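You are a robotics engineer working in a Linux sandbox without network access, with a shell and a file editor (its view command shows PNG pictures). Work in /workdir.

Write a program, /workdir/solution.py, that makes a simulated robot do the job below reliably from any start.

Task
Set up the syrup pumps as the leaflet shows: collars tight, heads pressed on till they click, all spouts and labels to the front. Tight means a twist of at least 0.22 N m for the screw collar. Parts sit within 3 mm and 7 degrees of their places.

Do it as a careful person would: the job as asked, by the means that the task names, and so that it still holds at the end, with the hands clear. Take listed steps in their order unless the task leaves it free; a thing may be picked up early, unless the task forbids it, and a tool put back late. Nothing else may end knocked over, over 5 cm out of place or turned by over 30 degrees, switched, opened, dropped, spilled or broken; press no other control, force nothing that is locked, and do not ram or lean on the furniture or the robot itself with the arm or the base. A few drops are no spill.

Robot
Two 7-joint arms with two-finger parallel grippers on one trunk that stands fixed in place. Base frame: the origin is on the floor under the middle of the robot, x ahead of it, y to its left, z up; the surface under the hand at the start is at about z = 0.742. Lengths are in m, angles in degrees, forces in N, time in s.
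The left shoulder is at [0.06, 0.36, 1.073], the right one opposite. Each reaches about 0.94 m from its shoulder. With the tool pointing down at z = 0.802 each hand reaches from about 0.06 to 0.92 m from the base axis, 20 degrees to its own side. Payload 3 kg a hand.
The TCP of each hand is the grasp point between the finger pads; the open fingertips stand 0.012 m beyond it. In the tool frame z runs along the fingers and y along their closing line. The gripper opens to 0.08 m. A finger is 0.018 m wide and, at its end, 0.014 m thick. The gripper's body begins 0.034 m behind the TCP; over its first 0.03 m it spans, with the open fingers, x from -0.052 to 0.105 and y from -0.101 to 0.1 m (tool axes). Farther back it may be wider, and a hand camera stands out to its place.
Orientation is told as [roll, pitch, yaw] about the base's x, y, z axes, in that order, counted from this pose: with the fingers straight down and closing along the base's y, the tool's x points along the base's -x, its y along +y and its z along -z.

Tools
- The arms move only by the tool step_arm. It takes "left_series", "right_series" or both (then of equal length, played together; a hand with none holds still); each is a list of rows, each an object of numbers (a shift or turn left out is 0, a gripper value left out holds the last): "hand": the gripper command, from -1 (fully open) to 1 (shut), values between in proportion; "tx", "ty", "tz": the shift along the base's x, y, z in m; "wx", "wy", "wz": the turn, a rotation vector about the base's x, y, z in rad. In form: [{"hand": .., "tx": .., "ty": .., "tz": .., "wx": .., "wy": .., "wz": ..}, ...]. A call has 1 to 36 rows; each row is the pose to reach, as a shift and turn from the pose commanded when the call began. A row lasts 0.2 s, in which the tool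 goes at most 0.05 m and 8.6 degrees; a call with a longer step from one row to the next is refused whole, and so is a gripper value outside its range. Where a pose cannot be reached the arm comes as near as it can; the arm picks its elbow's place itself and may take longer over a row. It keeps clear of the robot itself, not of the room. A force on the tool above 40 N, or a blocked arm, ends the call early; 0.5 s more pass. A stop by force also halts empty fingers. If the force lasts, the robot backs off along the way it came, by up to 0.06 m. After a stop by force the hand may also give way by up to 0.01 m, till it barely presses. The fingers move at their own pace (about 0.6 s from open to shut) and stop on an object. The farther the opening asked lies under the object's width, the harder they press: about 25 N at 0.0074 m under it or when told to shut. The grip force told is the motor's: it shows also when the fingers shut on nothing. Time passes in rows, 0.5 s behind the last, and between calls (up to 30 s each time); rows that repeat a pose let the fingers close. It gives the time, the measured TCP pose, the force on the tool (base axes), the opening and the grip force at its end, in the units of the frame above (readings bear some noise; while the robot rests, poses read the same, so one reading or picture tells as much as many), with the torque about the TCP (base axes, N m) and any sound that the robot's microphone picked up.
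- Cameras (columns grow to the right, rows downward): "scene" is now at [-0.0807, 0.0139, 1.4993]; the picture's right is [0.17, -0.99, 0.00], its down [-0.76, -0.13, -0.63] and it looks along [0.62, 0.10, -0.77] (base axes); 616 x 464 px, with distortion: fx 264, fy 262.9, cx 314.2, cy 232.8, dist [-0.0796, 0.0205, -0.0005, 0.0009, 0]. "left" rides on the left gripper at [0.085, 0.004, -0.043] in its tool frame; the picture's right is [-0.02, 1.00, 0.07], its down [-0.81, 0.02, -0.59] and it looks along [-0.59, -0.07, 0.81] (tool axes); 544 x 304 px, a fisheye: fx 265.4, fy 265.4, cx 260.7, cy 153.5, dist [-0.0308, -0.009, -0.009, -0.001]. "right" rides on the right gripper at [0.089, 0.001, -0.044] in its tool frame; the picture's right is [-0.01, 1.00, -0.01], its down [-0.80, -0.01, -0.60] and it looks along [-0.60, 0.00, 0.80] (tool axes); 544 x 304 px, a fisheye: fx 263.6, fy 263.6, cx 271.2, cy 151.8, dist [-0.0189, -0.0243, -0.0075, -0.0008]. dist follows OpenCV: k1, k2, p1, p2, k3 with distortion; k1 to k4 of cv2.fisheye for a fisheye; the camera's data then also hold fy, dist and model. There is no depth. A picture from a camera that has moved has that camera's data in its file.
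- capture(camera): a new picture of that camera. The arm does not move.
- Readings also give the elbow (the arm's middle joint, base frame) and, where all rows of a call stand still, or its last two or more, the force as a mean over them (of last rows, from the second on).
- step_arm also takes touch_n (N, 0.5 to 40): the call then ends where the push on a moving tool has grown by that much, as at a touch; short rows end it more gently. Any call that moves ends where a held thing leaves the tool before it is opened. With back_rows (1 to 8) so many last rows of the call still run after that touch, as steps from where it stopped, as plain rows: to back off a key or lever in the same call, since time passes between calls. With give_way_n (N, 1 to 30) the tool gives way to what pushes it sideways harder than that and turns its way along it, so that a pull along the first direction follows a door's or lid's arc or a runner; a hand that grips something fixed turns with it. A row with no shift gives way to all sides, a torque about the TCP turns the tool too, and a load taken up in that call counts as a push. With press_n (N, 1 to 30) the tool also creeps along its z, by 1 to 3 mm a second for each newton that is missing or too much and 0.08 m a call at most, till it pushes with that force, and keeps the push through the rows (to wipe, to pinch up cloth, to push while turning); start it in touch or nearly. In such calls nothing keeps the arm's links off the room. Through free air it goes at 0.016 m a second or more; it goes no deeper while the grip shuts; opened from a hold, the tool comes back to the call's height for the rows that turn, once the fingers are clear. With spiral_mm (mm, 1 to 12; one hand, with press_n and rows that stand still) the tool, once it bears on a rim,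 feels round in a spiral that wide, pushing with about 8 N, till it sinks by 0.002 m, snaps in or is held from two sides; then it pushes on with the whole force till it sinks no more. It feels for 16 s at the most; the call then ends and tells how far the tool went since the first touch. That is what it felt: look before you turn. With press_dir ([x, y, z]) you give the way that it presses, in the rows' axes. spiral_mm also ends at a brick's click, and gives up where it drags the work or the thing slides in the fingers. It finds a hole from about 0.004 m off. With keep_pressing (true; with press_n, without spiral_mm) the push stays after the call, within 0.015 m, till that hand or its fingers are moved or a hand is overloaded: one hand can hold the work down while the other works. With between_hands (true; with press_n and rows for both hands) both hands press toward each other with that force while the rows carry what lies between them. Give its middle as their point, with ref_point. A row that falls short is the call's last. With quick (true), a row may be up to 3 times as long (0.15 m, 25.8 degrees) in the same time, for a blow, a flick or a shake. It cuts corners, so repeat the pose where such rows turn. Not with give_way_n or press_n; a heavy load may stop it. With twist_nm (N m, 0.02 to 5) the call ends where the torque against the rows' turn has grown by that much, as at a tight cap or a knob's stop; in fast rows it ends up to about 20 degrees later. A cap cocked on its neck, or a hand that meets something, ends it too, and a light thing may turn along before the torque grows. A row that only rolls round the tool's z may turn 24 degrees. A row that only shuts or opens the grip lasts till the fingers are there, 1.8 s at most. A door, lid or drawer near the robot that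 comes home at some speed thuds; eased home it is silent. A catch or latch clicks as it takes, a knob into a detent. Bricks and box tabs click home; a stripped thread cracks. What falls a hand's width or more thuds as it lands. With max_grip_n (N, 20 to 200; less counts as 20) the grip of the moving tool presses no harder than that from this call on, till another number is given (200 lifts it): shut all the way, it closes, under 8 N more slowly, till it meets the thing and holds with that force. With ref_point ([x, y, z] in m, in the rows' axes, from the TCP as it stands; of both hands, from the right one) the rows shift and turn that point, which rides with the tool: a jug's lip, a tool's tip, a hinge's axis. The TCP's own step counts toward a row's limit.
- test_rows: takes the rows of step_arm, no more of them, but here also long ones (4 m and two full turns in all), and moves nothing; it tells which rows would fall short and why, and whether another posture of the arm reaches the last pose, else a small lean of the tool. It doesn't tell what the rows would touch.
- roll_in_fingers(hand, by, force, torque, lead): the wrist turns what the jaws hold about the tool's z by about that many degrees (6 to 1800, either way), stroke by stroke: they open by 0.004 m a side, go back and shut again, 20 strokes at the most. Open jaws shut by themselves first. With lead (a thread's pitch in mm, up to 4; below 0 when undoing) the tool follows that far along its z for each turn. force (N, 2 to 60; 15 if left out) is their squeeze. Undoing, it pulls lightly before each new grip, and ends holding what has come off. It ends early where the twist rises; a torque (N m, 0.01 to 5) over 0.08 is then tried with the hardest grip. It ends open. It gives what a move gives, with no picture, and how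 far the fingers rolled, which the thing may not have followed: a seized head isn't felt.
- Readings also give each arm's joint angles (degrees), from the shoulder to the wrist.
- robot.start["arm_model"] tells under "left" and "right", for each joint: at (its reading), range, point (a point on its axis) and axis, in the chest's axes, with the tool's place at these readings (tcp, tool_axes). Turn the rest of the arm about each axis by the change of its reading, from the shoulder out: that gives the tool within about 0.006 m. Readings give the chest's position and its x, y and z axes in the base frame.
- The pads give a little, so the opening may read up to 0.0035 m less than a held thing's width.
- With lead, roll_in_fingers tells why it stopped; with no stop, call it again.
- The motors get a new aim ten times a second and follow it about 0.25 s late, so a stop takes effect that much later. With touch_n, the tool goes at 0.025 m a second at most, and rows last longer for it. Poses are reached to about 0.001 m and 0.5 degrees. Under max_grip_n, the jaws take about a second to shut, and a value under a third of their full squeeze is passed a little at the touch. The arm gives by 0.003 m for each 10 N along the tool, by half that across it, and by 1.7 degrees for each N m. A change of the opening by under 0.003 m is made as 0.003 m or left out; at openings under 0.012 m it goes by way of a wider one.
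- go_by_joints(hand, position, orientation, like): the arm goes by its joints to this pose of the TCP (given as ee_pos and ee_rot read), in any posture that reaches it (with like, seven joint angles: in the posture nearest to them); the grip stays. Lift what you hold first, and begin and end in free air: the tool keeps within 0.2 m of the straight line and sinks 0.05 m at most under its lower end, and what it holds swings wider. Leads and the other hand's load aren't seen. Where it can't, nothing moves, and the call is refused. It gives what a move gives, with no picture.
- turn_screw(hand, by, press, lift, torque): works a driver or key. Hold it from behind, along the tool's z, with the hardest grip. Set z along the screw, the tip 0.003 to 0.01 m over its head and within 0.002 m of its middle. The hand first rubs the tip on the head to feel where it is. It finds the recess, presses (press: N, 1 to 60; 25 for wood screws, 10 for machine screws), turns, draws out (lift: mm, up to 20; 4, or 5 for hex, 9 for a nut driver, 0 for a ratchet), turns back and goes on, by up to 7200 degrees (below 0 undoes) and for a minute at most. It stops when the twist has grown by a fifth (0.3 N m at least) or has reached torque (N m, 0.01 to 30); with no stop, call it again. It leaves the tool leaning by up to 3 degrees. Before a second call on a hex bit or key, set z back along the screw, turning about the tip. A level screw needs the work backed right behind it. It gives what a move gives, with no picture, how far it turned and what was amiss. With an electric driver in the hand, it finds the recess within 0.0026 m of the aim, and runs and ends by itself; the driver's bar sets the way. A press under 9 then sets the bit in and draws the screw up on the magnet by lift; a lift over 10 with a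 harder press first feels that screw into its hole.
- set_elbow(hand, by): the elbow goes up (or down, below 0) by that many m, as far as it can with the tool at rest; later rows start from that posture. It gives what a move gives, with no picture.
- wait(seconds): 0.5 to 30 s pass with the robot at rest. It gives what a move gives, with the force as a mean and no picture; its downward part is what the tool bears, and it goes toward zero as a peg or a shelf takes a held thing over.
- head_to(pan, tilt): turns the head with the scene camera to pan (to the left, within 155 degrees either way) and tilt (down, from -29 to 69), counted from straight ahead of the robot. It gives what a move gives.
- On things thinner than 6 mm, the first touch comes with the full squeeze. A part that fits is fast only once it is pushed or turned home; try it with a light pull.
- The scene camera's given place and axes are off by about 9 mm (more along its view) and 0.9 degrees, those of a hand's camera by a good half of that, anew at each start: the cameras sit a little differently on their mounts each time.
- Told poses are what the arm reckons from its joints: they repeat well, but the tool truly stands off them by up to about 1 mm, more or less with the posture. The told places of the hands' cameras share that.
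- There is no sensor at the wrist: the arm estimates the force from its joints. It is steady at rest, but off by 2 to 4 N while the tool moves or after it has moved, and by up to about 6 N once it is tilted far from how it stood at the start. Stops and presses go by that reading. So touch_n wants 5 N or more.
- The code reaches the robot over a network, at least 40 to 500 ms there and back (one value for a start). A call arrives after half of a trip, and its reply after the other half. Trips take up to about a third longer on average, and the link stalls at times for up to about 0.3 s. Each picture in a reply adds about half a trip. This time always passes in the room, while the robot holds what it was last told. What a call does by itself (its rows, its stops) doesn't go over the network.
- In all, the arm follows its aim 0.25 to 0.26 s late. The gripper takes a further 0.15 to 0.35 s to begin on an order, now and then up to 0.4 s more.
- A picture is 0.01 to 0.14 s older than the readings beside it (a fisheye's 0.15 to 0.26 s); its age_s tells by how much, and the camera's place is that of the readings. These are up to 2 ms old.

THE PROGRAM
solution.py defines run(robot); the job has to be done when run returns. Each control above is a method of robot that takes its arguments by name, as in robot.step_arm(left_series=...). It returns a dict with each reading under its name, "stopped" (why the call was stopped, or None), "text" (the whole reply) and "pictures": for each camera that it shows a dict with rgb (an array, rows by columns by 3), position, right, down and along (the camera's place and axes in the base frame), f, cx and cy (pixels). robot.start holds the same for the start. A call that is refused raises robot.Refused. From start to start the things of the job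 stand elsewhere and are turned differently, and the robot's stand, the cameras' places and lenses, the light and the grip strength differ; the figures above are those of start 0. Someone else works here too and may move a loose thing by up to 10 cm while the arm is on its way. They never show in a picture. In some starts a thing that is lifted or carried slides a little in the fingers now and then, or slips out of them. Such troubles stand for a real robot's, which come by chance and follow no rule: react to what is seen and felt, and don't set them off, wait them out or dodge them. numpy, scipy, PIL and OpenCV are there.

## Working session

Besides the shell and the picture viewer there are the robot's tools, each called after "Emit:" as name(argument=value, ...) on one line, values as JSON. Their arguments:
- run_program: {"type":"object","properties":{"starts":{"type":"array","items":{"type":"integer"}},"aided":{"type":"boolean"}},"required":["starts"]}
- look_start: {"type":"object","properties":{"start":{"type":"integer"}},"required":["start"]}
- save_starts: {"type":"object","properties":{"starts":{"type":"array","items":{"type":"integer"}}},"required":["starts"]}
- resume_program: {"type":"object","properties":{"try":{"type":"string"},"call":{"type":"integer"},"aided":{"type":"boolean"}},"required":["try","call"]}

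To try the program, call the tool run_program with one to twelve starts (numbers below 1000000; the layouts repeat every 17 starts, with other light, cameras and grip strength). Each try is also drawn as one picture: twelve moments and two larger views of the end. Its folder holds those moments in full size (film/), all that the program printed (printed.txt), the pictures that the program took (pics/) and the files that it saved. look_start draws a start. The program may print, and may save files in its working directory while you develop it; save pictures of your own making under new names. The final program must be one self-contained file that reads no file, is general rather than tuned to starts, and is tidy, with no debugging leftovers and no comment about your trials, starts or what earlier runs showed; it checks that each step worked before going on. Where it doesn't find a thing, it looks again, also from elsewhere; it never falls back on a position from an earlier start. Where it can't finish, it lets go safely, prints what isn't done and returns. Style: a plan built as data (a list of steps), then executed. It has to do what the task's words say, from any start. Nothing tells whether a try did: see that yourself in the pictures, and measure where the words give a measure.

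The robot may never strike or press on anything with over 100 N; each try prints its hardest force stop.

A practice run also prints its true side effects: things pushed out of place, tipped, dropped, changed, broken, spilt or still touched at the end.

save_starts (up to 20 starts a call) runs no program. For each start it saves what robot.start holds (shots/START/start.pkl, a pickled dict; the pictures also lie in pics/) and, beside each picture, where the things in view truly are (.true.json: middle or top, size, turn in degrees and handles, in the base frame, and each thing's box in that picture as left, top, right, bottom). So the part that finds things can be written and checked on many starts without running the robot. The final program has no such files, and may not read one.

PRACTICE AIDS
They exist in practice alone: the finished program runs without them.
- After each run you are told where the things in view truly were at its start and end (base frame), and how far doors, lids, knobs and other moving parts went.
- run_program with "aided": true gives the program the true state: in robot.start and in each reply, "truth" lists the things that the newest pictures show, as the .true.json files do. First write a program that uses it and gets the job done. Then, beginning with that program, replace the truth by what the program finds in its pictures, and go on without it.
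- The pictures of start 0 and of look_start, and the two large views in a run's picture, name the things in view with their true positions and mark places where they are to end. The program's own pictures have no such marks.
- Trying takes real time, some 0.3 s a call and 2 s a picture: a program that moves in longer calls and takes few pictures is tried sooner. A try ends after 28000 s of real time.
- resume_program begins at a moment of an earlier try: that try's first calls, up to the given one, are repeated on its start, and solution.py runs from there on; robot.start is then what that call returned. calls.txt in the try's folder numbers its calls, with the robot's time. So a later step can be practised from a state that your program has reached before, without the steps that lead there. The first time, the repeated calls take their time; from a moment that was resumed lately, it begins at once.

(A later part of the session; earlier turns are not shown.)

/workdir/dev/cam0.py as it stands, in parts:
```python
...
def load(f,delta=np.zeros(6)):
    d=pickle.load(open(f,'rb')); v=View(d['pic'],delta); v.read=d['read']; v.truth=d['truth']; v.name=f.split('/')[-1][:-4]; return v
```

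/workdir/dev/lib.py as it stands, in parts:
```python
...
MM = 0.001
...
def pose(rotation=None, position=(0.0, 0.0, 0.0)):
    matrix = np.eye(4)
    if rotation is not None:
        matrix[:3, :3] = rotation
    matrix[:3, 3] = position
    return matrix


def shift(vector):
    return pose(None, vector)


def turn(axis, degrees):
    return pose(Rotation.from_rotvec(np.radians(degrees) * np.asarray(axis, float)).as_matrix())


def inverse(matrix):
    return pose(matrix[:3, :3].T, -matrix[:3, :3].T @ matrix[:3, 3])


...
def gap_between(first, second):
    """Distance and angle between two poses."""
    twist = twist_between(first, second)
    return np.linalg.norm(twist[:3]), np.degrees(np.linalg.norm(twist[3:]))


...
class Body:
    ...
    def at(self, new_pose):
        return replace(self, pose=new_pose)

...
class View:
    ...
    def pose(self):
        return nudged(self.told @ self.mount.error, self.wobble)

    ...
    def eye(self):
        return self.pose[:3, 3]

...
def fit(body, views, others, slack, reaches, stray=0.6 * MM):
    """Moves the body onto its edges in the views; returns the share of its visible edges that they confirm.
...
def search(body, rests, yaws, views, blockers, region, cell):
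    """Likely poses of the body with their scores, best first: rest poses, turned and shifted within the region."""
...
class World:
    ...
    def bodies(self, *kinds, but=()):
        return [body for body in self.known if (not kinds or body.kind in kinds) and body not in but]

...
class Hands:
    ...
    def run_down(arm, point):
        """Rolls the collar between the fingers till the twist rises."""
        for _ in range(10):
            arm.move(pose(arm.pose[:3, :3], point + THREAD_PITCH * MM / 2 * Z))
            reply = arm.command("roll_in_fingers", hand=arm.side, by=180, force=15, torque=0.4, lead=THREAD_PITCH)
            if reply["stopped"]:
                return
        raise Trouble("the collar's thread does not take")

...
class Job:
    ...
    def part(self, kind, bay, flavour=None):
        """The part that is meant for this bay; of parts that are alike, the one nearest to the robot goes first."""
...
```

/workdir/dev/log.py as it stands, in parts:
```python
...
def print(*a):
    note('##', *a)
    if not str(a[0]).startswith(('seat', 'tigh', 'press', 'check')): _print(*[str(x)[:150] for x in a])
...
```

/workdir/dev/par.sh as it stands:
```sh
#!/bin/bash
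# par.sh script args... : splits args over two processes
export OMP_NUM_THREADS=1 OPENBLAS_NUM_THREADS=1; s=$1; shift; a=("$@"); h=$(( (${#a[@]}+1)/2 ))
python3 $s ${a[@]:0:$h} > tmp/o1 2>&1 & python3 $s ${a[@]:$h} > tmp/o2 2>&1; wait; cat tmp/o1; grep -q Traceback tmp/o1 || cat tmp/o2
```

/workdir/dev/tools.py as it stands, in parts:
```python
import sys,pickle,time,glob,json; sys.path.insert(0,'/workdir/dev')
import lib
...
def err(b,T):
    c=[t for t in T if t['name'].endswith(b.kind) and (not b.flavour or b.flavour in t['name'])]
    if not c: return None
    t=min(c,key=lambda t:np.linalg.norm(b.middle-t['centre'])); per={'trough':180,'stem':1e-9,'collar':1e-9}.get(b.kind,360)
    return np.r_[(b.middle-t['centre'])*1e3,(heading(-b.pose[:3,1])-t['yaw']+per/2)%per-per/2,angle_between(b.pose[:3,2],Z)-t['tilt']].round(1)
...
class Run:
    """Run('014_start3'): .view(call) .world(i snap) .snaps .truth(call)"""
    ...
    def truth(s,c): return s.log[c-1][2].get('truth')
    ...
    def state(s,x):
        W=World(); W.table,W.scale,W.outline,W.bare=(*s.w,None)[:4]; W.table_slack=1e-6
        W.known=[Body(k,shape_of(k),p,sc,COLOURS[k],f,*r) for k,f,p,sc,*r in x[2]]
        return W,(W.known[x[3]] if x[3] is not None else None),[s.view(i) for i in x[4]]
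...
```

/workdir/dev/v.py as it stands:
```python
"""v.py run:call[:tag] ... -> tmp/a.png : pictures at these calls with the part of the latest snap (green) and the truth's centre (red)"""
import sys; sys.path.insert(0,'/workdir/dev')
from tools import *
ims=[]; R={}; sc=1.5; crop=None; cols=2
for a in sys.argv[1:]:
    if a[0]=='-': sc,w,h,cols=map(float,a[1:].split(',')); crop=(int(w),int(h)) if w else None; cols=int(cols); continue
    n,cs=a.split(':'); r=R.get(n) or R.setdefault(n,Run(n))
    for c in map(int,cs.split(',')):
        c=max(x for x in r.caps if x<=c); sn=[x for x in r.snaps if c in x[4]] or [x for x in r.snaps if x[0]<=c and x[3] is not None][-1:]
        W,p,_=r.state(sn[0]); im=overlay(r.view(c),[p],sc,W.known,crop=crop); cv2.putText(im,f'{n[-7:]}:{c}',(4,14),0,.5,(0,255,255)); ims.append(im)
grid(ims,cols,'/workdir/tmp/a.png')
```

```bash
cd /workdir && dev/L 020_start2 216 300 130; echo ...; dev/L 020_start2 454 530 130; echo ...;  dev/L 020_start2 896 975 130; python3 dev/v.py -1,0,0,3 020_start2:123,128,177,203,273,474,485,925,941
```

```text
[217] step_arm left [ 0.5483 -0.0262 0.7828] F [1.5, -1.5, -0.1] stopped in row 10 touch
[217] lowered [-0. -0. 1.7]
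[225] confirm True 0.51 0.66 0.75 moved 0.2 0.4 err 1.7 0.1 -0.3 yaw 179 tilt 0/0
[229] find_print 0.16 0.95 0.3 0.3 moved 0.0 180.0 err 1.7 0.1 -0.3 yaw -1 tilt 0/0
[229] legs [('left', 53, 0, 'lean', 0, [0.55, -0.026, 0.753])] True from [ 0.55 -0.026 0.772]
[235] confirm True 0.64 0.61 0.73 moved 0.3 0.0 err 1.9 0.0 -0.3 yaw -1 tilt 0/0
[241] measure_load True 0.16 0.61 0.56 max 0.61 moved 3.8 4.2 err -0.5 -0.3 1.2 yaw -0 tilt 4/0
[243] step_arm left [ 0.5486 -0.0268 0.7824] F [-0.4, -2.6, 0.8] stopped in row 10 touch
[243] lowered [-0.5 -0.6 1.9]
[251] confirm True 0.66 0.65 0.71 moved 0.4 0.3 err 0.8 0.2 -0.3 yaw -0 tilt 0/0
[251] find_print 0.92 0.5 0.3 0.3 moved 0.0 0.0 err 0.8 0.2 -0.3 yaw -0 tilt 0/0
[251] STEP seat maple bottle (bay 1) t 610 cpu 97
[256] confirm True 0.41 0.42 0.41 moved 0.4 0.0 err 0.6 0.2 -0.4 yaw -90 tilt 0/0
[258] find_print 0.08 0.92 0.5 0.3 moved 0.0 90.0 err 0.6 0.2 -0.4 yaw 0 tilt 0/0
[258] legs [('left', 33, 2, 'lean', 15, [0.578, 0.153, 0.753])] True from [0.339 0.355 0.808]
[262] confirm True 0.36 0.35 0.36 moved 0.2 0.0 err 0.6 0.4 -0.4 yaw 0 tilt 0/0
[268] measure_load True 0.36 0.37 0.46 max 0.46 moved 5.7 3.2 err -0.6 -1.5 2.1 yaw 1 tilt 3/0
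[270] step_arm left [0.5784 0.1526 0.9041] F [1.0, -1.6, 0.1] stopped in row 6 touch
[271] step_arm left [0.5806 0.1516 0.902 ] F [-1.9, -3.4, 3.4] left tool went since first touch: [0.0022, -0.0008, -0.0017]
[273] measure_load False 0.17 0.17 0.07 max 0.17 moved 0.0 0.0 err 1.3 -7.4 2.0 yaw -1 tilt 1/10
[273] ## seat maple bottle (bay 1): bottle is not to be seen in fingers
[277] measure_load True 0.07 0.25 0.04 max 0.25 moved 17.5 8.4 err 0.9 0.3 0.4 yaw -1 tilt 8/10
[279] step_arm left [0.43 0.4398 0.8676] F [2.7, -1.7, 0.8] stopped in row 6 touch
[282] recovered
[292] remeasure True 0.38 0.42 moved 0.7 0.4 err 0.3 -0.9 -0.4 yaw -0 tilt 0/0
[292] find_print 0.96 0.5 0.29 0.09 moved 0.0 0.0 err 0.3 -0.9 -0.4 yaw -0 tilt 0/0
[292] legs [('left', 58, 0, 'lean', 0, [0.578, 0.153, 0.753])] True from [0.429 0.44 0.808]
[296] confirm True 0.37 0.35 0.39 moved 0.3 0.0 err 0.3 -0.7 -0.4 yaw -0 tilt 0/0
...
[454] confirm True 0.42 0.43 0.51 moved 0.4 0.0 err 1.0 0.9 -0.6 yaw 0 tilt 0/0
[454] STEP seat collar (bay 1) t 1066 cpu 118
[459] confirm True 0.85 0.85 0.87 moved 0.2 0.0 err 0.2 -0.4 0.1 yaw -0 tilt 0/0
[459] legs [('right', 45, 0, 'lean', 0, [0.579, 0.153, 0.87])] True from [ 0.408 -0.2 0.757]
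[463] confirm True 0.52 0.53 0.69 moved 0.2 0.0 err 0.0 -0.4 0.1 yaw -0 tilt 0/0
[468] measure_load True 0.66 0.66 0.32 max 0.66 moved 0.7 2.3 err -0.1 0.4 0.7 yaw 0 tilt 2/0
[470] step_arm right [0.581 0.1531 0.8983] F [1.4, -1.4, 0.5] stopped in row 26 touch
[471] step_arm right [0.5772 0.1563 0.896 ] F [3.5, -11.4, 8.3] right tool went since first touch: [-0.0038, 0.0029, -0.0009]
[474] measure_load False 0.14 0.13 0.11 max 0.14 moved 0.0 0.0 err -0.2 0.6 0.3 yaw -0 tilt 1/2
[474] ## seat collar (bay 1): collar is not to be seen in fingers
[477] go_by_joints right [0.5661 0.0617 0.9942] F [1.0, -2.2, 2.7] stopped (right hand): held thing left tool; commanded pose is n
[477] recovered
[495] remeasure False 0.04 0.05 moved 0.0 0.0 err -10.8 86.1 -0.6 yaw -0 tilt 0/0
[517] table shows through collar
[517] search_for moved 0.0 0.0 err -10.8 86.1 -0.6 yaw -0 tilt 0/0
[517] -> [0.579 0.153 0.843]
[525] remeasure False 0.03 0.03 moved 0.0 0.0 err -10.8 86.1 -0.6 yaw -0 tilt 0/0
...
[896] remeasure True 0.35 0.41 moved 0.9 0.8 err 0.5 0.6 -0.6 yaw -0 tilt 0/0
[896] remeasure True 0.46 0.49 moved 0.5 2.0 err 1.4 0.1 -1.5 yaw -1 tilt 0/0
[896] remeasure True 0.46 0.51 moved 0.3 1.3 err 0.8 0.1 -0.9 yaw -0 tilt 0/0
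[896] STEP seat collar (bay 3) t 2018 cpu 205
[901] confirm True 0.74 0.75 0.77 moved 0.3 0.0 err 0.4 -0.2 0.1 yaw 0 tilt 0/0
[901] legs [('left', 45, 0, 'lean', 0, [0.601, -0.018, 0.87])] True from [ 0.453 -0.117 0.757]
[907] confirm True 0.52 0.54 0.72 moved 0.3 0.0 err 0.2 -0.1 0.1 yaw -0 tilt 0/0
[912] measure_load True 0.5 0.5 0.3 max 0.5 moved 0.2 2.1 err 0.2 -0.4 0.2 yaw 0 tilt 2/0
[914] step_arm left [ 0.6027 -0.0163 0.9193] F [1.6, -1.0, -2.6] stopped in row 19 touch
[915] step_arm left [ 0.6011 -0.0189 0.9119] F [-0.4, -0.4, -0.7] left tool went since first touch: [-0.002, -0.0019, -0.0076] | s
[917] measure_load True 0.15 0.18 0.15 max 0.36 moved 6.0 17.3 err -1.7 -0.9 1.8 yaw -0 tilt 17/21
[919] step_arm left [ 0.6006 -0.0176 0.8965] F [-0.6, -1.7, 0.1] stopped in row 9 touch
[920] step_arm left [ 0.604 -0.0143 0.898 ] F [-4.9, -1.7, 10.3] left tool went since first touch: [0.0029, 0.0038, 0.0017]
[923] measure_load True 0.41 0.41 0.15 max 0.41 moved 0.4 1.0 err -1.2 -1.0 0.5 yaw 0 tilt 1/3
[925] step_arm left [ 0.6011 -0.0153 0.8974] F [-1.4, -2.6, -0.8] stopped in row 5 touch
[926] step_arm left [ 0.6032 -0.0173 0.8969] F [-4.9, -1.9, 4.6] left tool went since first touch: [0.0022, -0.0008, -0.0001]
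[929] measure_load True 0.58 0.59 0.18 max 0.59 moved 0.7 0.6 err -1.6 -1.6 1.6 yaw -0 tilt 0/2
[931] step_arm left [ 0.6003 -0.0209 0.8959] F [0.9, 0.1, 0.5] stopped in row 5 touch
[932] step_arm left [ 0.5939 -0.0193 0.8944] F [6.5, -4.9, 6.5] left tool went since first touch: [-0.0065, 0.0017, -0.0013]
[935] measure_load True 0.12 0.36 0.23 max 0.36 moved 1.8 2.0 err -1.5 -0.5 0.4 yaw -0 tilt 2/3
[937] step_arm left [ 0.6025 -0.0195 0.8976] F [-0.7, -1.2, -2.3] stopped in row 3 touch
[938] step_arm left [ 0.5979 -0.0231 0.894 ] F [3.8, 2.2, 10.6] left tool went since first touch: [-0.0048, -0.0034, -0.0034]
[941] measure_load True 0.34 0.4 0.24 max 0.4 moved 0.7 3.2 err -1.2 -0.8 0.5 yaw 0 tilt 3/2
[943] step_arm left [ 0.5988 -0.019 0.8935] F [-0.7, -1.0, -0.6] stopped in row 5 touch
[944] step_arm left [ 0.5989 -0.0193 0.8926] F [2.7, -1.2, 5.6] left tool went since first touch: [-0.0003, 0.0005, -0.0006]
[946] ## seat collar (bay 3): collar does not go into its seat
[950] step_arm left [ 0.4526 -0.118 0.8915] F [0.1, -2.1, -0.1] stopped in row 3 touch
[951] step_arm left [ 0.4524 -0.1184 0.8916] F [1.0, -2.2, 1.4] stopped in row 3 touch
[954] recovered
[964] remeasure False 0.05 0.06 moved 0.0 0.0 err 11.0 -85.1 -0.6 yaw 0 tilt 0/0
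```

View /workdir/tmp/a.png

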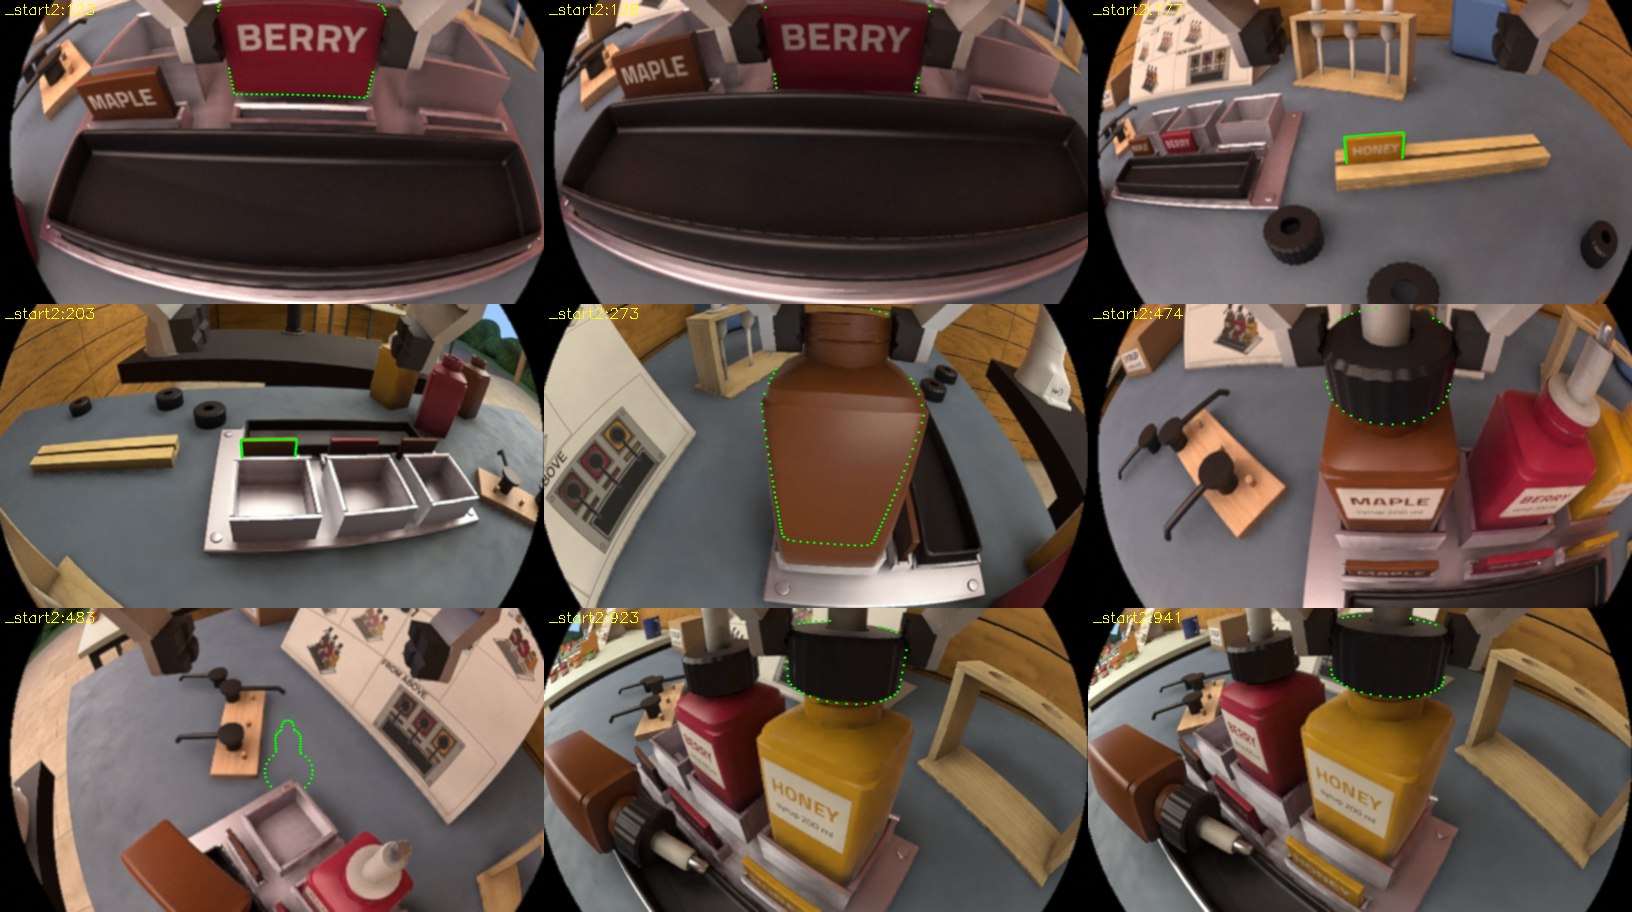

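```bash
cd /workdir && cat > tmp/t.py <<'E'
import sys,re; sys.path.insert(0,'/workdir/dev')
from tools import *
for s in (0,1,2,4,6,7,8,9):
    r=Run(f'020_start{s}'); sc=r.w[1]; seq={}
    for c in r.caps:
        T=r.truth(c) or []
        for b in [t for t in T if 'bottle' in t['name']]:
            for k in [t for t in T if 'collar' in t['name']]:
                d=np.subtract(k['centre'],b['centre'])
                if np.hypot(*d[:2])<.012 and d[2]<.085:
                    v=(round(np.linalg.norm(d)*1e3,1),round(k['tilt'])); q=seq.setdefault(b['name'][:5],[])
                    if not q or abs(q[-1][0]-v[0])>.5 or abs(q[-1][1]-v[1])>1: q.append(v)
    rolls=[];t=0
    for n,k,d in r.log:
        if n=='roll_in_fingers':
            t+=float(re.search(r'rolled: ([\d.]+)',d['text'])[1])
            if d['stopped']: rolls.append(t); t=0
    print(s,round(sc,3),{k:' '.join(f'{a}/{b}' for a,b in v[:7]) for k,v in seq.items()},rolls)
E
python3 tmp/t.py; grep -h -A7 "legs.* 4[0-9], 0, 'lean'.*0\.8[4-7].\]" runs/020_start[046789]/log.txt | grep -v "confirm\|legs" | cut -c1-135 | sed 's/   */ /g; s/the //g' | grep -v "^--\|STEP" | head -70
```

```text
0 0.998 {'maple': '64.0/0 57.0/0', 'berry': '64.0/0 57.0/0', 'honey': '64.0/0 57.0/0'} [785.0, 839.0, 804.0]
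1 0.966 {'berry': '65.0/0 56.0/0', 'honey': '65.0/0 56.0/0'} [1039.0, 1083.0]
2 1.029 {'maple': '69.0/2', 'berry': '69.0/0 59.0/0', 'honey': '69.1/3 74.2/3 69.0/2 69.5/7'} [1082.0]
4 1.015 {'maple': '66.0/0 58.0/0', 'berry': '66.0/0 58.0/0', 'honey': '66.0/0 58.0/0'} [838.0, 891.0, 827.0]
6 0.919 {'maple': '71.0/2 61.0/0 53.0/0', 'berry': '61.0/0 53.0/0', 'honey': '61.0/0 53.0/0'} [1071.0, 986.0, 995.0]
7 0.914 {'maple': '60.0/0 53.0/0', 'berry': '60.0/0 53.0/0', 'honey': '60.0/0 53.0/0'} [1061.0, 1060.0, 984.0]
8 0.94 {'maple': '63.0/0 55.0/0', 'honey': '63.0/0 55.0/0'} [1007.0, 1040.0]
9 0.966 {'maple': '64.0/0 56.0/0', 'berry': '64.0/0 56.0/0', 'honey': '63.1/3 64.0/0 56.0/0'} [1028.0, 1017.0, 987.0]
[589] measure_load True 0.72 0.73 0.3 max 0.73 moved 0.5 2.0 err -0.5 0.2 -0.1 yaw -0 tilt 2/0
[591] step_arm left [0.6645 0.1102 0.8902] F [0.7, 0.5, -0.5] stopped in row 25 touch
[592] step_arm left [0.6607 0.111 0.8842] F [3.9, -8.1, 6.1] left tool went since first touch: [-0.0044, 0.001, -0.0059]
[592] lowered [-2.7 1.4 -0.1]
[744] measure_load True 0.71 0.7 0.31 max 0.71 moved 0.4 1.6 err -1.0 0.5 0.2 yaw 0 tilt 2/0
[746] lowered [ 0.1 -0.2 0.8]
[762] roll_in_fingers left [0.6487 0.0269 0.8813] F [0.5, 0.3, -0.4] fingers rolled: 180.0 | strokes: 3
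[764] roll_in_fingers left [0.6489 0.0274 0.8819] F [1.4, 0.1, -0.6] fingers rolled: 180.0 | strokes: 3
[939] measure_load True 0.56 0.56 0.3 max 0.56 moved 0.1 1.6 err -0.5 -1.0 0.3 yaw -0 tilt 2/0
[941] step_arm left [ 0.636 -0.0566 0.8854] F [0.8, 1.1, 0.8] stopped in row 25 touch
[941] lowered [-0.4 -0.3 0.6]
[957] roll_in_fingers right [ 0.6361 -0.0572 0.8817] F [-0.7, -1.9, -0.3] fingers rolled: 180.0 | strokes: 2
[499] measure_load True 0.38 0.37 0.24 max 0.38 moved 0.2 0.2 err 0.4 -0.3 -1.0 yaw 0 tilt 0/0
[501] step_arm right [ 0.5829 -0.035 0.8767] F [-0.8, -2.1, 0.5] stopped in row 25 touch
[501] lowered [-0.3 0.3 0.5]
[517] roll_in_fingers left [ 0.5828 -0.0325 0.8736] F [-0.2, -0.8, 1.6] fingers rolled: 180.0 | strokes: 2
[660] measure_load True 0.56 0.55 0.36 max 0.56 moved 0.4 0.7 err 0.0 0.5 -0.9 yaw -0 tilt 1/0
[662] step_arm right [ 0.5702 -0.1168 0.8824] F [0.2, -0.7, -0.6] stopped in row 25 touch
[663] step_arm right [ 0.5702 -0.1189 0.8769] F [0.2, -2.4, -1.6] right tool went since first touch: [-0.0001, -0.002, -0.
[663] lowered [ 0.2 -2. 0.5]
[766] measure_load True 0.42 0.43 0.29 max 0.43 moved 0.2 0.2 err 0.6 0.8 -1.3 yaw 0 tilt 0/0
[768] lowered [-0.1 -0.4 1. ]
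[782] roll_in_fingers left [ 0.5536 -0.2012 0.8739] F [-1.8, -0.4, -0.9] fingers rolled: 180.0 | strokes: 3
[784] roll_in_fingers left [ 0.5546 -0.2004 0.8735] F [-0.2, -1.7, 1.3] fingers rolled: 180.0 | strokes: 3
[684] measure_load True 0.72 0.73 0.46 max 0.73 moved 0.2 0.2 err -0.2 0.3 0.2 yaw 0 tilt 0/0
[686] step_arm right [0.5961 0.0879 0.8777] F [0.9, -0.1, 1.7] stopped in row 23 touch
[687] step_arm right [0.5941 0.0904 0.8772] F [1.5, 0.3, 8.8] right tool went since first touch: [-0.002, 0.0025, -0.0003]
[690] measure_load True 0.4 0.4 0.23 max 0.4 moved 0.2 0.1 err 0.1 -0.2 -0.7 yaw -0 tilt 0/2
[692] step_arm right [0.5951 0.0881 0.8739] F [1.0, 1.5, 1.2] stopped in row 5 touch
[692] lowered [-0.6 0.4 1.2]
[846] measure_load True 0.34 0.39 0.18 max 0.39 moved 1.0 2.2 err 0.4 0.3 0.9 yaw 0 tilt 2/0
[848] step_arm left [0.5841 0.0102 0.8784] F [0.8, -1.5, -0.8] stopped in row 23 touch
[849] step_arm left [0.5863 0.0144 0.8747] F [-6.3, -6.0, 10.8] left tool went since first touch: [0.0017, 0.0042, -0.0032]
[849] lowered [2.4 4.1 2.1]
[862] remeasure True 0.36 0.53 moved 4.9 4.1 err 0.1 -0.2 -1.8 yaw 0 tilt 0/0
[953] measure_load True 0.79 0.79 0.28 max 0.79 moved 0.1 1.3 err -0.4 0.3 -0.3 yaw -0 tilt 1/0
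[955] step_arm right [ 0.5715 -0.0659 0.8768] F [0.8, -0.2, 0.4] stopped in row 24 touch
[956] step_arm right [ 0.5711 -0.0626 0.8734] F [-1.6, -5.5, 7.2] right tool went since first touch: [-0.0006, 0.0032, -0.
[956] lowered [0.2 3. 0.5]
[969] remeasure True 0.46 0.5 moved 3.2 0.4 err 0.1 0.1 -1.8 yaw -0 tilt 0/0
[420] measure_load True 0.69 0.69 0.29 max 0.69 moved 0.1 0.2 err 0.1 -0.5 -0.5 yaw 0 tilt 0/0
[422] step_arm right [ 0.7167 -0.0345 0.8713] F [-0.7, 0.3, 0.0] stopped in row 23 touch
[423] step_arm right [ 0.7141 -0.0378 0.8677] F [3.0, -1.5, 6.9] right tool went since first touch: [-0.0028, -0.0034, -0.
[423] lowered [-2.1 -3.3 1.5]
[436] remeasure True 0.37 0.48 moved 4.2 3.7 err -0.0 -0.4 -1.4 yaw 0 tilt 0/0
[516] measure_load True 0.46 0.47 0.32 max 0.47 moved 0.5 0.5 err -0.6 0.3 -0.4 yaw 0 tilt 0/0
[518] step_arm right [ 0.7 -0.1095 0.8705] F [1.4, 0.6, -0.8] stopped in row 23 touch
[519] step_arm right [ 0.6978 -0.1084 0.8665] F [0.1, 0.1, 6.6] right tool went since first touch: [-0.0018, 0.0005, -0.00
[519] lowered [-1.6 0.9 0.4]
[727] measure_load True 0.52 0.51 0.24 max 0.52 moved 0.3 0.4 err -0.1 -0.4 -0.3 yaw -0 tilt 0/0
[729] step_arm right [ 0.684 -0.1846 0.8704] F [-1.1, -0.5, -0.9] stopped in row 23 touch
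[730] step_arm right [ 0.6848 -0.1851 0.8668] F [-3.3, 0.5, 8.1] right tool went since first touch: [0.0007, -0.0008, -0.0
[730] lowered [ 1.8 -0.7 1. ]
[1313] go_by_joints right [ 0.4779 -0.3492 0.906 ] F [-0.6, 1.8, -1.1] hardest press of base, trunk or arm so far: 44 N | stops so
[1314] step_arm right [ 0.4782 -0.3495 0.906 ] F [-0.8, 2.0, -1.3] hardest press of base, trunk or arm so far: 44 N | stops so far
[1315] step_arm right [ 0.4788 -0.3489 0.7944] F [-0.5, 1.8, 0.8] hardest press of base, trunk or arm so far: 44 N | stops so far:
[1317] step_arm right [ 0.4785 -0.3488 0.7702] F [-0.1, 0.6, 0.5] hardest press of base, trunk or arm so far: 44 N | stops so far:
[1318] step_arm right [ 0.4785 -0.3488 0.7702] F [-0.1, 0.5, 0.4] hardest press of base, trunk or arm so far: 44 N | stops so far:
[1319] step_arm right [ 0.4788 -0.3492 0.9513] F [0.3, 1.6, -1.7] hardest press of base, trunk or arm so far: 44 N | stops so far:
[1445] go_by_joints left [ 0.4798 -0.1253 0.9051] F [0.9, -0.5, 0.5] hardest press of base, trunk or arm so far: 44 N | stops so f
[1446] step_arm left [ 0.4799 -0.1254 0.9058] F [1.0, -0.5, 0.5] hardest press of base, trunk or arm so far: 44 N | stops so far: 
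[1447] step_arm left [ 0.4803 -0.1252 0.7949] F [0.8, -0.2, -0.2] hardest press of base, trunk or arm so far: 44 N | stops so far:
[1448] ## seat collar (bay 3): collar is no longer where it was
[1449] step_arm left [ 0.4802 -0.1252 0.7949] F [0.9, -0.2, -0.2] hardest press of base, trunk or arm so far: 44 N | stops so far:
[1450] step_arm right [ 0.2957 -0.4918 1.1425] F [0.0, 3.4, 0.0] hardest press of base, trunk or arm so far: 44 N | stops so far: 
[1490] go_by_joints right [ 0.2956 -0.4915 1.1432] F [1.4, 0.5, 0.4] hardest press of base, trunk or arm so far: 44 N | stops so f
[1491] go_by_joints left [0.3788 0.1342 0.9609] F [0.6, -0.7, 2.1] hardest press of base, trunk or arm so far: 44 N | stops so far:
[1492] go_by_joints left [ 0.4635 -0.2066 0.906 ] F [0.7, 0.2, 0.6] hardest press of base, trunk or arm so far: 44 N | stops so fa
[1493] step_arm left [ 0.4636 -0.2063 0.906 ] F [0.7, 0.3, 0.6] hardest press of base, trunk or arm so far: 44 N | stops so far: 8
[1494] step_arm left [ 0.4645 -0.2059 0.7947] F [1.2, -0.2, 0.1] hardest press of base, trunk or arm so far: 44 N | stops so far: 
```

```bash
cd /workdir; cat > tmp/tm.py <<'E'
import sys; sys.path.insert(0,'/workdir/dev')
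from tools import *
D=[]
for name in sys.argv[1:]:
    r=Run(name)
    for sn in r.snaps:
        if sn[1]!='measure_load': continue
        W,p,(v,)=r.state(sn); T=r.truth(v.call); e=err(p,T)
        if e is None: continue
        first=r.log[v.call-3][0]=='go_by_joints' or r.log[v.call-4][0]=='go_by_joints' or r.log[v.call-2][0]=='go_by_joints'
        if first and (np.abs(e)>(2,2,2,2.5,2.5)).any(): print(name,v.call,p.kind,round(r.log[v.call-1][2][v.side+'_width']*1e3),e)
        D.append(first)
print(sum(D),len(D))
E
python3 tmp/tm.py 019_start{0,3,5,8} 020_start{0,1,2,4,6,7,8,9}; dev/L 020_start4 90 125; dev/L 020_start1 1775 1830
```

```text
019_start3 162 plate 52 [   0.2   -0.5   -0.4 -179.5    0.3]
019_start5 124 plate 48 [   0.6   -0.1   -1.1 -179.9    0. ]
019_start5 190 plate 48 [-0.5  0.1 -0.8  0.1 -2.9]
019_start5 214 plate 48 [  -1.5   -0.5   -0.6 -179.6    0. ]
019_start5 242 plate 48 [-2.4  0.1 -1.3  0.4  0.1]
019_start5 262 plate 48 [  -1.2   -0.2   -1.3 -179.9    0.1]
019_start5 325 plate 48 [-0.6  3.5  0.2  0.2  3. ]
019_start5 339 plate 48 [   2.    -0.6    1.3    0.1 -178.9]
019_start5 363 plate 48 [  -0.9    0.1   -1.1 -180.  -180. ]
019_start5 385 plate 48 [  -1.2    0.3   -0.5    0.3 -179.9]
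019_start5 413 plate 48 [  -0.8    0.1   -1.  -179.7 -179.7]
019_start5 435 plate 48 [  -1.3   -0.    -0.3    0.2 -179.8]
019_start5 463 plate 48 [  -1.8    0.    -0.9 -180.  -179.9]
019_start5 483 plate 48 [  -1.2    0.2   -0.2    0.2 -179.9]
019_start5 511 plate 48 [  -2.     0.1   -0.5 -180.  -179.7]
019_start5 531 plate 48 [  -1.5    0.4   -0.6    0.  -180. ]
019_start5 559 plate 48 [  -1.9    0.4   -0.8 -179.6 -179.9]
019_start8 170 plate 48 [  0.2  -0.5  -0.2 -33.6  -0.1]
020_start0 177 plate 52 [  0.4  -0.2  -0.3 179.8   0.3]
020_start0 317 bottle 56 [-0.4 -0.5  2.1 -0.3  0.4]
020_start0 475 stem 7 [ 2.8  1.6 25.8 -0.  -3. ]
020_start1 1792 head 31 [ 2.5  1.5 -0.4 -3.7 -1.9]
020_start1 1796 head 31 [ 3.1  0.7 -0.3 -4.  -1.9]
020_start2 133 plate 54 [ 1.1 -0.1  2.1 -0.1 -7.8]
020_start2 161 plate 54 [0.5 0.4 2.6 0.4 0.2]
020_start2 215 plate 54 [ -2.2  -0.3  -0.7 179.8   0.1]
020_start2 241 plate 54 [-2.4 -0.6 -0.7 -0.4  0.1]
020_start2 277 bottle 34 [-6.5 -4.   1.6 -1.2 -9.9]
020_start2 2208 plate 53 [   0.    -0.1   -0.1 -179.7    1.3]
020_start2 2239 plate 53 [  0.8   0.2  -0.2 179.9   0.3]
020_start2 2272 plate 53 [   0.3   -0.4   -0.2 -179.9    0. ]
020_start2 2300 plate 53 [   0.1    0.     0.1 -179.6   -0.1]
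020_start2 2328 plate 53 [   1.     0.    -0.5 -180.    -1.4]
020_start2 2356 plate 53 [ -0.4  -0.    0.4 179.9  -0.1]
020_start2 2384 plate 53 [  0.4  -0.1   0.2 179.6  -0.1]
020_start2 2412 plate 53 [ -0.7  -0.7   0.  179.6  -0.1]
020_start2 2440 plate 53 [   0.7   -0.1   -0.5 -179.6   -0.1]
020_start2 2476 plate 53 [  0.7  -0.2  -0.5 179.9  -0.1]
020_start2 2848 plate 53 [ -0.2  -0.1  -0.4 179.9  -0.1]
020_start2 2884 plate 53 [   0.    -0.8    1.1 -179.8    0.1]
020_start2 2921 plate 53 [  0.9  -0.2   0.1 179.9  -0. ]
020_start2 2958 plate 53 [   0.1   -0.9    0.8 -179.7   -0.3]
020_start2 2994 plate 53 [  0.7  -0.8  -0.3 179.8  -0. ]
020_start2 3031 plate 53 [  0.1  -0.   -0.3 179.6  -0. ]
020_start2 3067 plate 53 [  0.5   0.2   0.2 179.8  -0.3]
020_start2 3103 plate 53 [  0.8  -0.3   0.1 179.9   0.1]
020_start2 3140 plate 53 [   0.7   -0.1    0.2 -179.8    0.1]
020_start2 3176 plate 53 [   1.    -0.1   -0.2 -179.7   -0.1]
020_start2 3213 plate 53 [   0.1   -0.     0.3 -179.9    1.3]
020_start2 3249 plate 53 [  0.1   0.    0.3 179.7  -0.1]
020_start2 3285 plate 53 [   0.1   -0.5   -0.2 -179.6   -0.2]
020_start2 3322 plate 53 [  0.1  -0.2   0.5 179.6  -0. ]
020_start2 4210 plate 53 [  0.3  -0.4   0.7 179.9  -0.2]
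020_start2 4247 plate 53 [  0.9  -0.8   0.3 179.9  -0. ]
020_start2 4284 plate 53 [  0.1   0.   -0.5 179.6  -0.1]
020_start2 4321 plate 53 [   0.7   -0.     0.1 -179.5   -0.1]
020_start2 4358 plate 53 [  0.9  -0.3  -0.4 179.3  -1.4]
020_start2 4394 plate 53 [  0.6  -0.6   0.1 179.9  -0. ]
020_start2 4431 plate 53 [  1.3  -0.9   0.  179.4  -0.1]
020_start2 4467 plate 53 [  0.6  -0.1   0.3 179.6  -0. ]
020_start2 4504 plate 53 [  0.4  -0.1   0.3 179.5  -0.1]
020_start2 4540 plate 53 [  -0.3    0.2    0.5 -179.5    0.1]
020_start2 4576 plate 53 [   0.8   -0.4   -0.3 -179.7    0.2]
020_start2 4612 plate 53 [  -0.1   -0.5    0.1 -180.    -0.1]
020_start2 4648 plate 53 [  0.6  -0.4  -0.5 179.9  -0.1]
020_start2 4684 plate 53 [  0.2  -0.5   0.  179.6  -0. ]
020_start4 108 plate 53 [  -0.8    0.3   -1.1 -179.9    0.3]
020_start4 112 plate 53 [ -2.4   0.1  -2.2 179.7 -14.9]
020_start4 187 plate 53 [  -1.     0.4   -1.6 -179.5    0. ]
020_start4 920 head 33 [ 1.  -0.2 -2.2  0.6 -0.9]
020_start6 133 plate 4 [-0.2  0.8  2.8  0.4  0.3]
020_start6 139 plate 4 [-0.5  0.3  3.7  0.   0.3]
020_start6 176 plate 4 [-0.  -0.2  3.1 -0.3 -0.8]
020_start6 182 plate 4 [0.3 0.1 3.2 0.1 0.5]
020_start6 234 plate 4 [  -0.4   -4.6    6.5 -179.7   -0.7]
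020_start6 240 plate 4 [ -0.3  -4.6   6.7 179.5   1. ]
020_start6 271 plate 4 [-0.1  0.1  4.9  0.2 -0.9]
020_start6 277 plate 4 [0.  0.5 4.9 0.1 0.6]
020_start6 315 plate 4 [  -0.8    0.2    4.2 -179.9   -0.9]
020_start7 156 plate 48 [   2.6    0.8   -0.7 -179.4    0.1]
020_start7 920 head 29 [ 2.1  0.6 -0.5 -0.3 -1.7]
020_start8 184 plate 49 [  0.2  -1.   -0.5 179.4   0. ]
020_start9 848 head 31 [-1.1 -0.3 -3.  -1.  -8.9]
020_start9 914 head 31 [-0.5  0.2  0.6 -0.6 -5.9]
298 319
[95] confirm True 0.24 0.32 0.52 moved 0.6 0.0 err 0.6 -0.8 -0.8 yaw 0 tilt 0/0
[95] find_print 0.5 0.9 0.3 0.3 moved 0.0 180.0 err 0.6 -0.8 -0.8 yaw -180 tilt 0/0
[95] legs [('left', 52, 0, 'lean', 0, [0.531, -0.024, 0.737])] True from [ 0.532 -0.025 0.756]
[102] confirm True 0.61 0.65 0.77 moved 0.5 0.1 err 0.2 -0.6 -0.8 yaw -180 tilt 0/0
[108] measure_load True 0.2 0.23 0.19 max 0.31 moved 8.1 15.2 err 2.3 -0.2 -1.7 yaw -180 tilt 15/0
[108] ## seat maple plate (bay 1): plate has slid too far in fingers
[112] measure_load True 0.1 0.25 0.48 max 0.48 moved 8.4 14.4 err 0.9 -0.4 -0.1 yaw 180 tilt 14/15
[114] step_arm left [ 0.5309 -0.0247 0.767 ] F [-0.4, 0.9, 1.6] stopped in row 10 touch
[114] lowered [ 0.3 -0.2 0.3]
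[117] recovered
[1778] remeasure True 0.44 0.52 moved 1.0 3.7 err -0.1 -0.3 0.0 yaw 0 tilt 0/0
[1778] remeasure True 0.45 0.45 moved 1.3 1.1 err 0.5 0.2 -0.1 yaw 0 tilt 0/0
[1778] remeasure True 0.5 0.55 moved 0.8 1.0 err 0.4 0.2 -0.1 yaw -0 tilt 0/0
[1778] STEP seat head (bay 2) t 4196 cpu 350
[1783] confirm True 0.78 0.77 0.86 moved 0.3 0.1 err 0.4 -0.3 -0.3 yaw 0 tilt 0/0
[1783] legs [('left', 32, 0, 'lean', 0, [0.737, 0.185, 0.9])] True from [0.665 0.476 0.77 ]
[1787] confirm True 0.67 0.67 0.79 moved 0.3 0.0 err 0.6 -0.5 -0.3 yaw 0 tilt 0/0
[1792] measure_load False 0.19 0.22 0.14 max 0.29 moved 0.0 0.0 err 2.5 1.5 -0.4 yaw -4 tilt 0/2
[1792] ## seat head (bay 2): head is not to be seen in fingers
[1796] table shows through head
[1796] measure_load False 0.3 0.31 0.2 max 0.31 moved 0.0 0.0 err 3.1 0.7 -0.3 yaw -4 tilt 0/2
[1797] step_arm left [0.6929 0.4648 0.7809] F [0.3, -1.7, -0.4] stopped in row 12 touch
[1800] recovered
[1810] remeasure True 0.36 0.39 moved 0.5 1.0 err -0.4 -0.2 0.0 yaw -0 tilt 0/0
[1819] remeasure False 0.21 0.83 moved 0.0 0.0 err 8.6 2.0 5.4 yaw -4 tilt 0/19
[1829] search_for moved 64.4 4.6 err 0.3 -0.1 1.2 yaw 0 tilt 5/4
[1829] -> [0.698 0.532 0.77 ]
```

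```bash
cd /workdir && cat > tmp/tm.py <<'E'
import sys; sys.path.insert(0,'/workdir/dev')
from tools import *
import lib
om=lib.match_edges
def measure(part,view,tool,others,neutral,stray,last,rot):
    lever = np.eye(6); lever[:3, 3:] = np.cross(part.pose[:3, 3] - tool[:3, 3], np.eye(3))
    sl=np.array([1*MM,.1*MM,1*MM,.003,rot,.003])
    if part.kind=='head': sl[[3,5]]=.03
    spread = lever @ np.kron(np.eye(2), tool[:3, :3]) * sl; out=[]
    for angle, reaches in [(0, (5,4,4,last,last))] + [(a, (15,11,8,6,4,last,last)) for a in (0,-8,8,-17,17,-30,30)]:
        seen = part.at(tool @ turn(Y, angle) @ inverse(tool) @ part.pose)
        if neutral: seen.colour='table'
        k=1 if len(reaches)==5 else 3
        m=fit(seen,[view],others,k*k*spread@spread.T,reaches,stray=stray)
        out.append((m/(.4 if neutral else 1)-abs(angle)/300,seen))
    return out
rng=np.random.default_rng(0); res=[]
for name in sys.argv[1:]:
    r=Run(name); cnt={}
    for sn in r.snaps:
        if sn[1]!='measure_load': continue
        W,p,(v,)=r.state(sn); T=r.truth(v.call); e=err(p,T)
        if e is None or (np.abs(e[[0,1,2,4]])>2.6).any(): continue
        cnt[p.kind]=cnt.get(p.kind,0)+1
        if cnt[p.kind]>3: continue
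        tool=v.fingers.pose; true=p.at(shift(-e[:3]*MM)@p.pose); oth=W.bodies(but=[p])
        pert=tool@shift(rng.uniform(-4,4,3)*MM*(1,0,1))@turn(Y,rng.uniform(-14,14))@inverse(tool)
        for cfg in ((0,.1*MM,2,.05),(0,.4*MM,3,.01),(1,.4*MM,3,.01)):
            for pe in (0,1):
                o=measure(p.at(pert@p.pose) if pe else p,v,tool,oth,*cfg)
                E=lambda s:(np.linalg.norm((s.pose-true.pose)[:2,3])*1e3,gap_between(s.pose,true.pose)[1])
                b=max(o[1:],key=lambda x:x[0]); res.append((name,v.call,p.kind,cfg,pe,o[0][0],*E(o[0][1]),b[0],*E(b[1]),*E(p.at(pert@p.pose) if pe else p)))
pickle.dump(res,open(f'tmp/tm_{sys.argv[1]}.pkl','wb'))
E
rm -f tmp/tm_*; time dev/par.sh tmp/tm.py 019_start{3,5} 020_start{0,1,2,4,6,7,8,9}; cat > tmp/t.py <<'E'
import pickle,glob,numpy as np
R=sum([pickle.load(open(f,'rb')) for f in glob.glob('tmp/tm_*')],[])
for cfg in sorted({r[3] for r in R}):
  print(cfg)
  for pe in (0,1):
    A=np.array([r[5:] for r in R if r[3]==cfg and r[4]==pe]); m0,m1=A[:,0],A[:,3]
    if not pe: print('  m0 pct',np.percentile(m0,[0,3,10,50]).round(2),'nominal err',np.percentile(A[:,6],[50,90,100]).round(1),'near err',np.percentile(A[:,1],[50,90,100]).round(1),np.percentile(A[:,2],[50,90,100]).round(1))
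    for nm,acc in (('+.03',m1>m0+.03),('+.15',m1>m0+.15),('ratio',(m1>1.5*m0+.03)|(m1>m0+.22))):
        E=np.where(acc[:,None],A[:,4:6],A[:,1:3]); print('  ',pe,nm,len(A),acc.sum(),np.percentile(E[:,0],[50,90,97,100]).round(1),np.percentile(E[:,1],[50,90,97,100]).round(1))
E
python3 tmp/t.py
```

```text
(0, 0.0001, 2, 0.05)
  m0 pct [0.14 0.21 0.3  0.46] nominal err [0.6 1.2 2.9] near err [0.8 1.5 5. ] [0.5 1.8 6.5]
   0 +.03 143 97 [0.8 2.1 3.4 8. ] [ 0.9  2.9  6.5 10.9]
   0 +.15 143 15 [0.8 1.5 3.1 5. ] [ 0.6  2.   3.  10.9]
   0 ratio 143 5 [0.8 1.5 3.1 5. ] [ 0.6  1.9  2.5 10.9]
   1 +.03 143 137 [ 1.   3.1  4.9 14.1] [ 1.4  5.8  8.9 14.3]
   1 +.15 143 95 [ 1.2  4.3  8.2 23.1] [ 1.7  8.7 12.5 13.7]
   1 ratio 143 87 [ 1.3  4.2  8.  23.1] [ 1.9  8.7 12.5 13.7]
(0, 0.0004, 3, 0.01)
  m0 pct [0.19 0.27 0.39 0.58] nominal err [0.6 1.2 2.9] near err [0.7 1.2 2.7] [0.2 0.4 1.7]
   0 +.03 143 67 [0.8 1.5 3.1 5.2] [0.3 1.2 7.6 8. ]
   0 +.15 143 6 [0.7 1.2 2.  3.2] [0.2 0.5 1.2 8. ]
   0 ratio 143 4 [0.7 1.2 2.  3.2] [0.2 0.5 1.2 8. ]
   1 +.03 143 136 [ 1.1  3.4  8.2 20.9] [ 1.8  6.5 11.9 33.1]
   1 +.15 143 97 [ 1.4  4.8  8.8 23.4] [ 2.1  8.7 12.7 13.9]
   1 ratio 143 83 [ 1.5  5.2 12.5 23.4] [ 2.4  9.9 12.7 13.9]
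(1, 0.0004, 3, 0.01)
  m0 pct [0.36 0.44 0.53 0.66] nominal err [0.6 1.2 2.9] near err [0.7 1.2 2.9] [0.1 0.3 1. ]
   0 +.03 143 87 [0.8 1.6 2.6 3.8] [0.2 0.7 1.6 8. ]
   0 +.15 143 12 [0.7 1.4 2.1 3.8] [0.1 0.6 0.7 8. ]
   0 ratio 143 7 [0.7 1.3 2.1 3.8] [0.1 0.6 0.7 8. ]
   1 +.03 143 131 [ 1.4  4.4  8.  14.8] [ 2.1  8.  12.4 15.7]
   1 +.15 143 93 [ 1.6  5.8 10.1 23.6] [ 2.3 10.4 12.9 15.7]
   1 ratio 143 79 [ 1.8  5.8 13.3 23.6] [ 3.  11.4 12.9 15.7]
real	1m36.888s
user	2m42.895s
sys	0m1.815s
```

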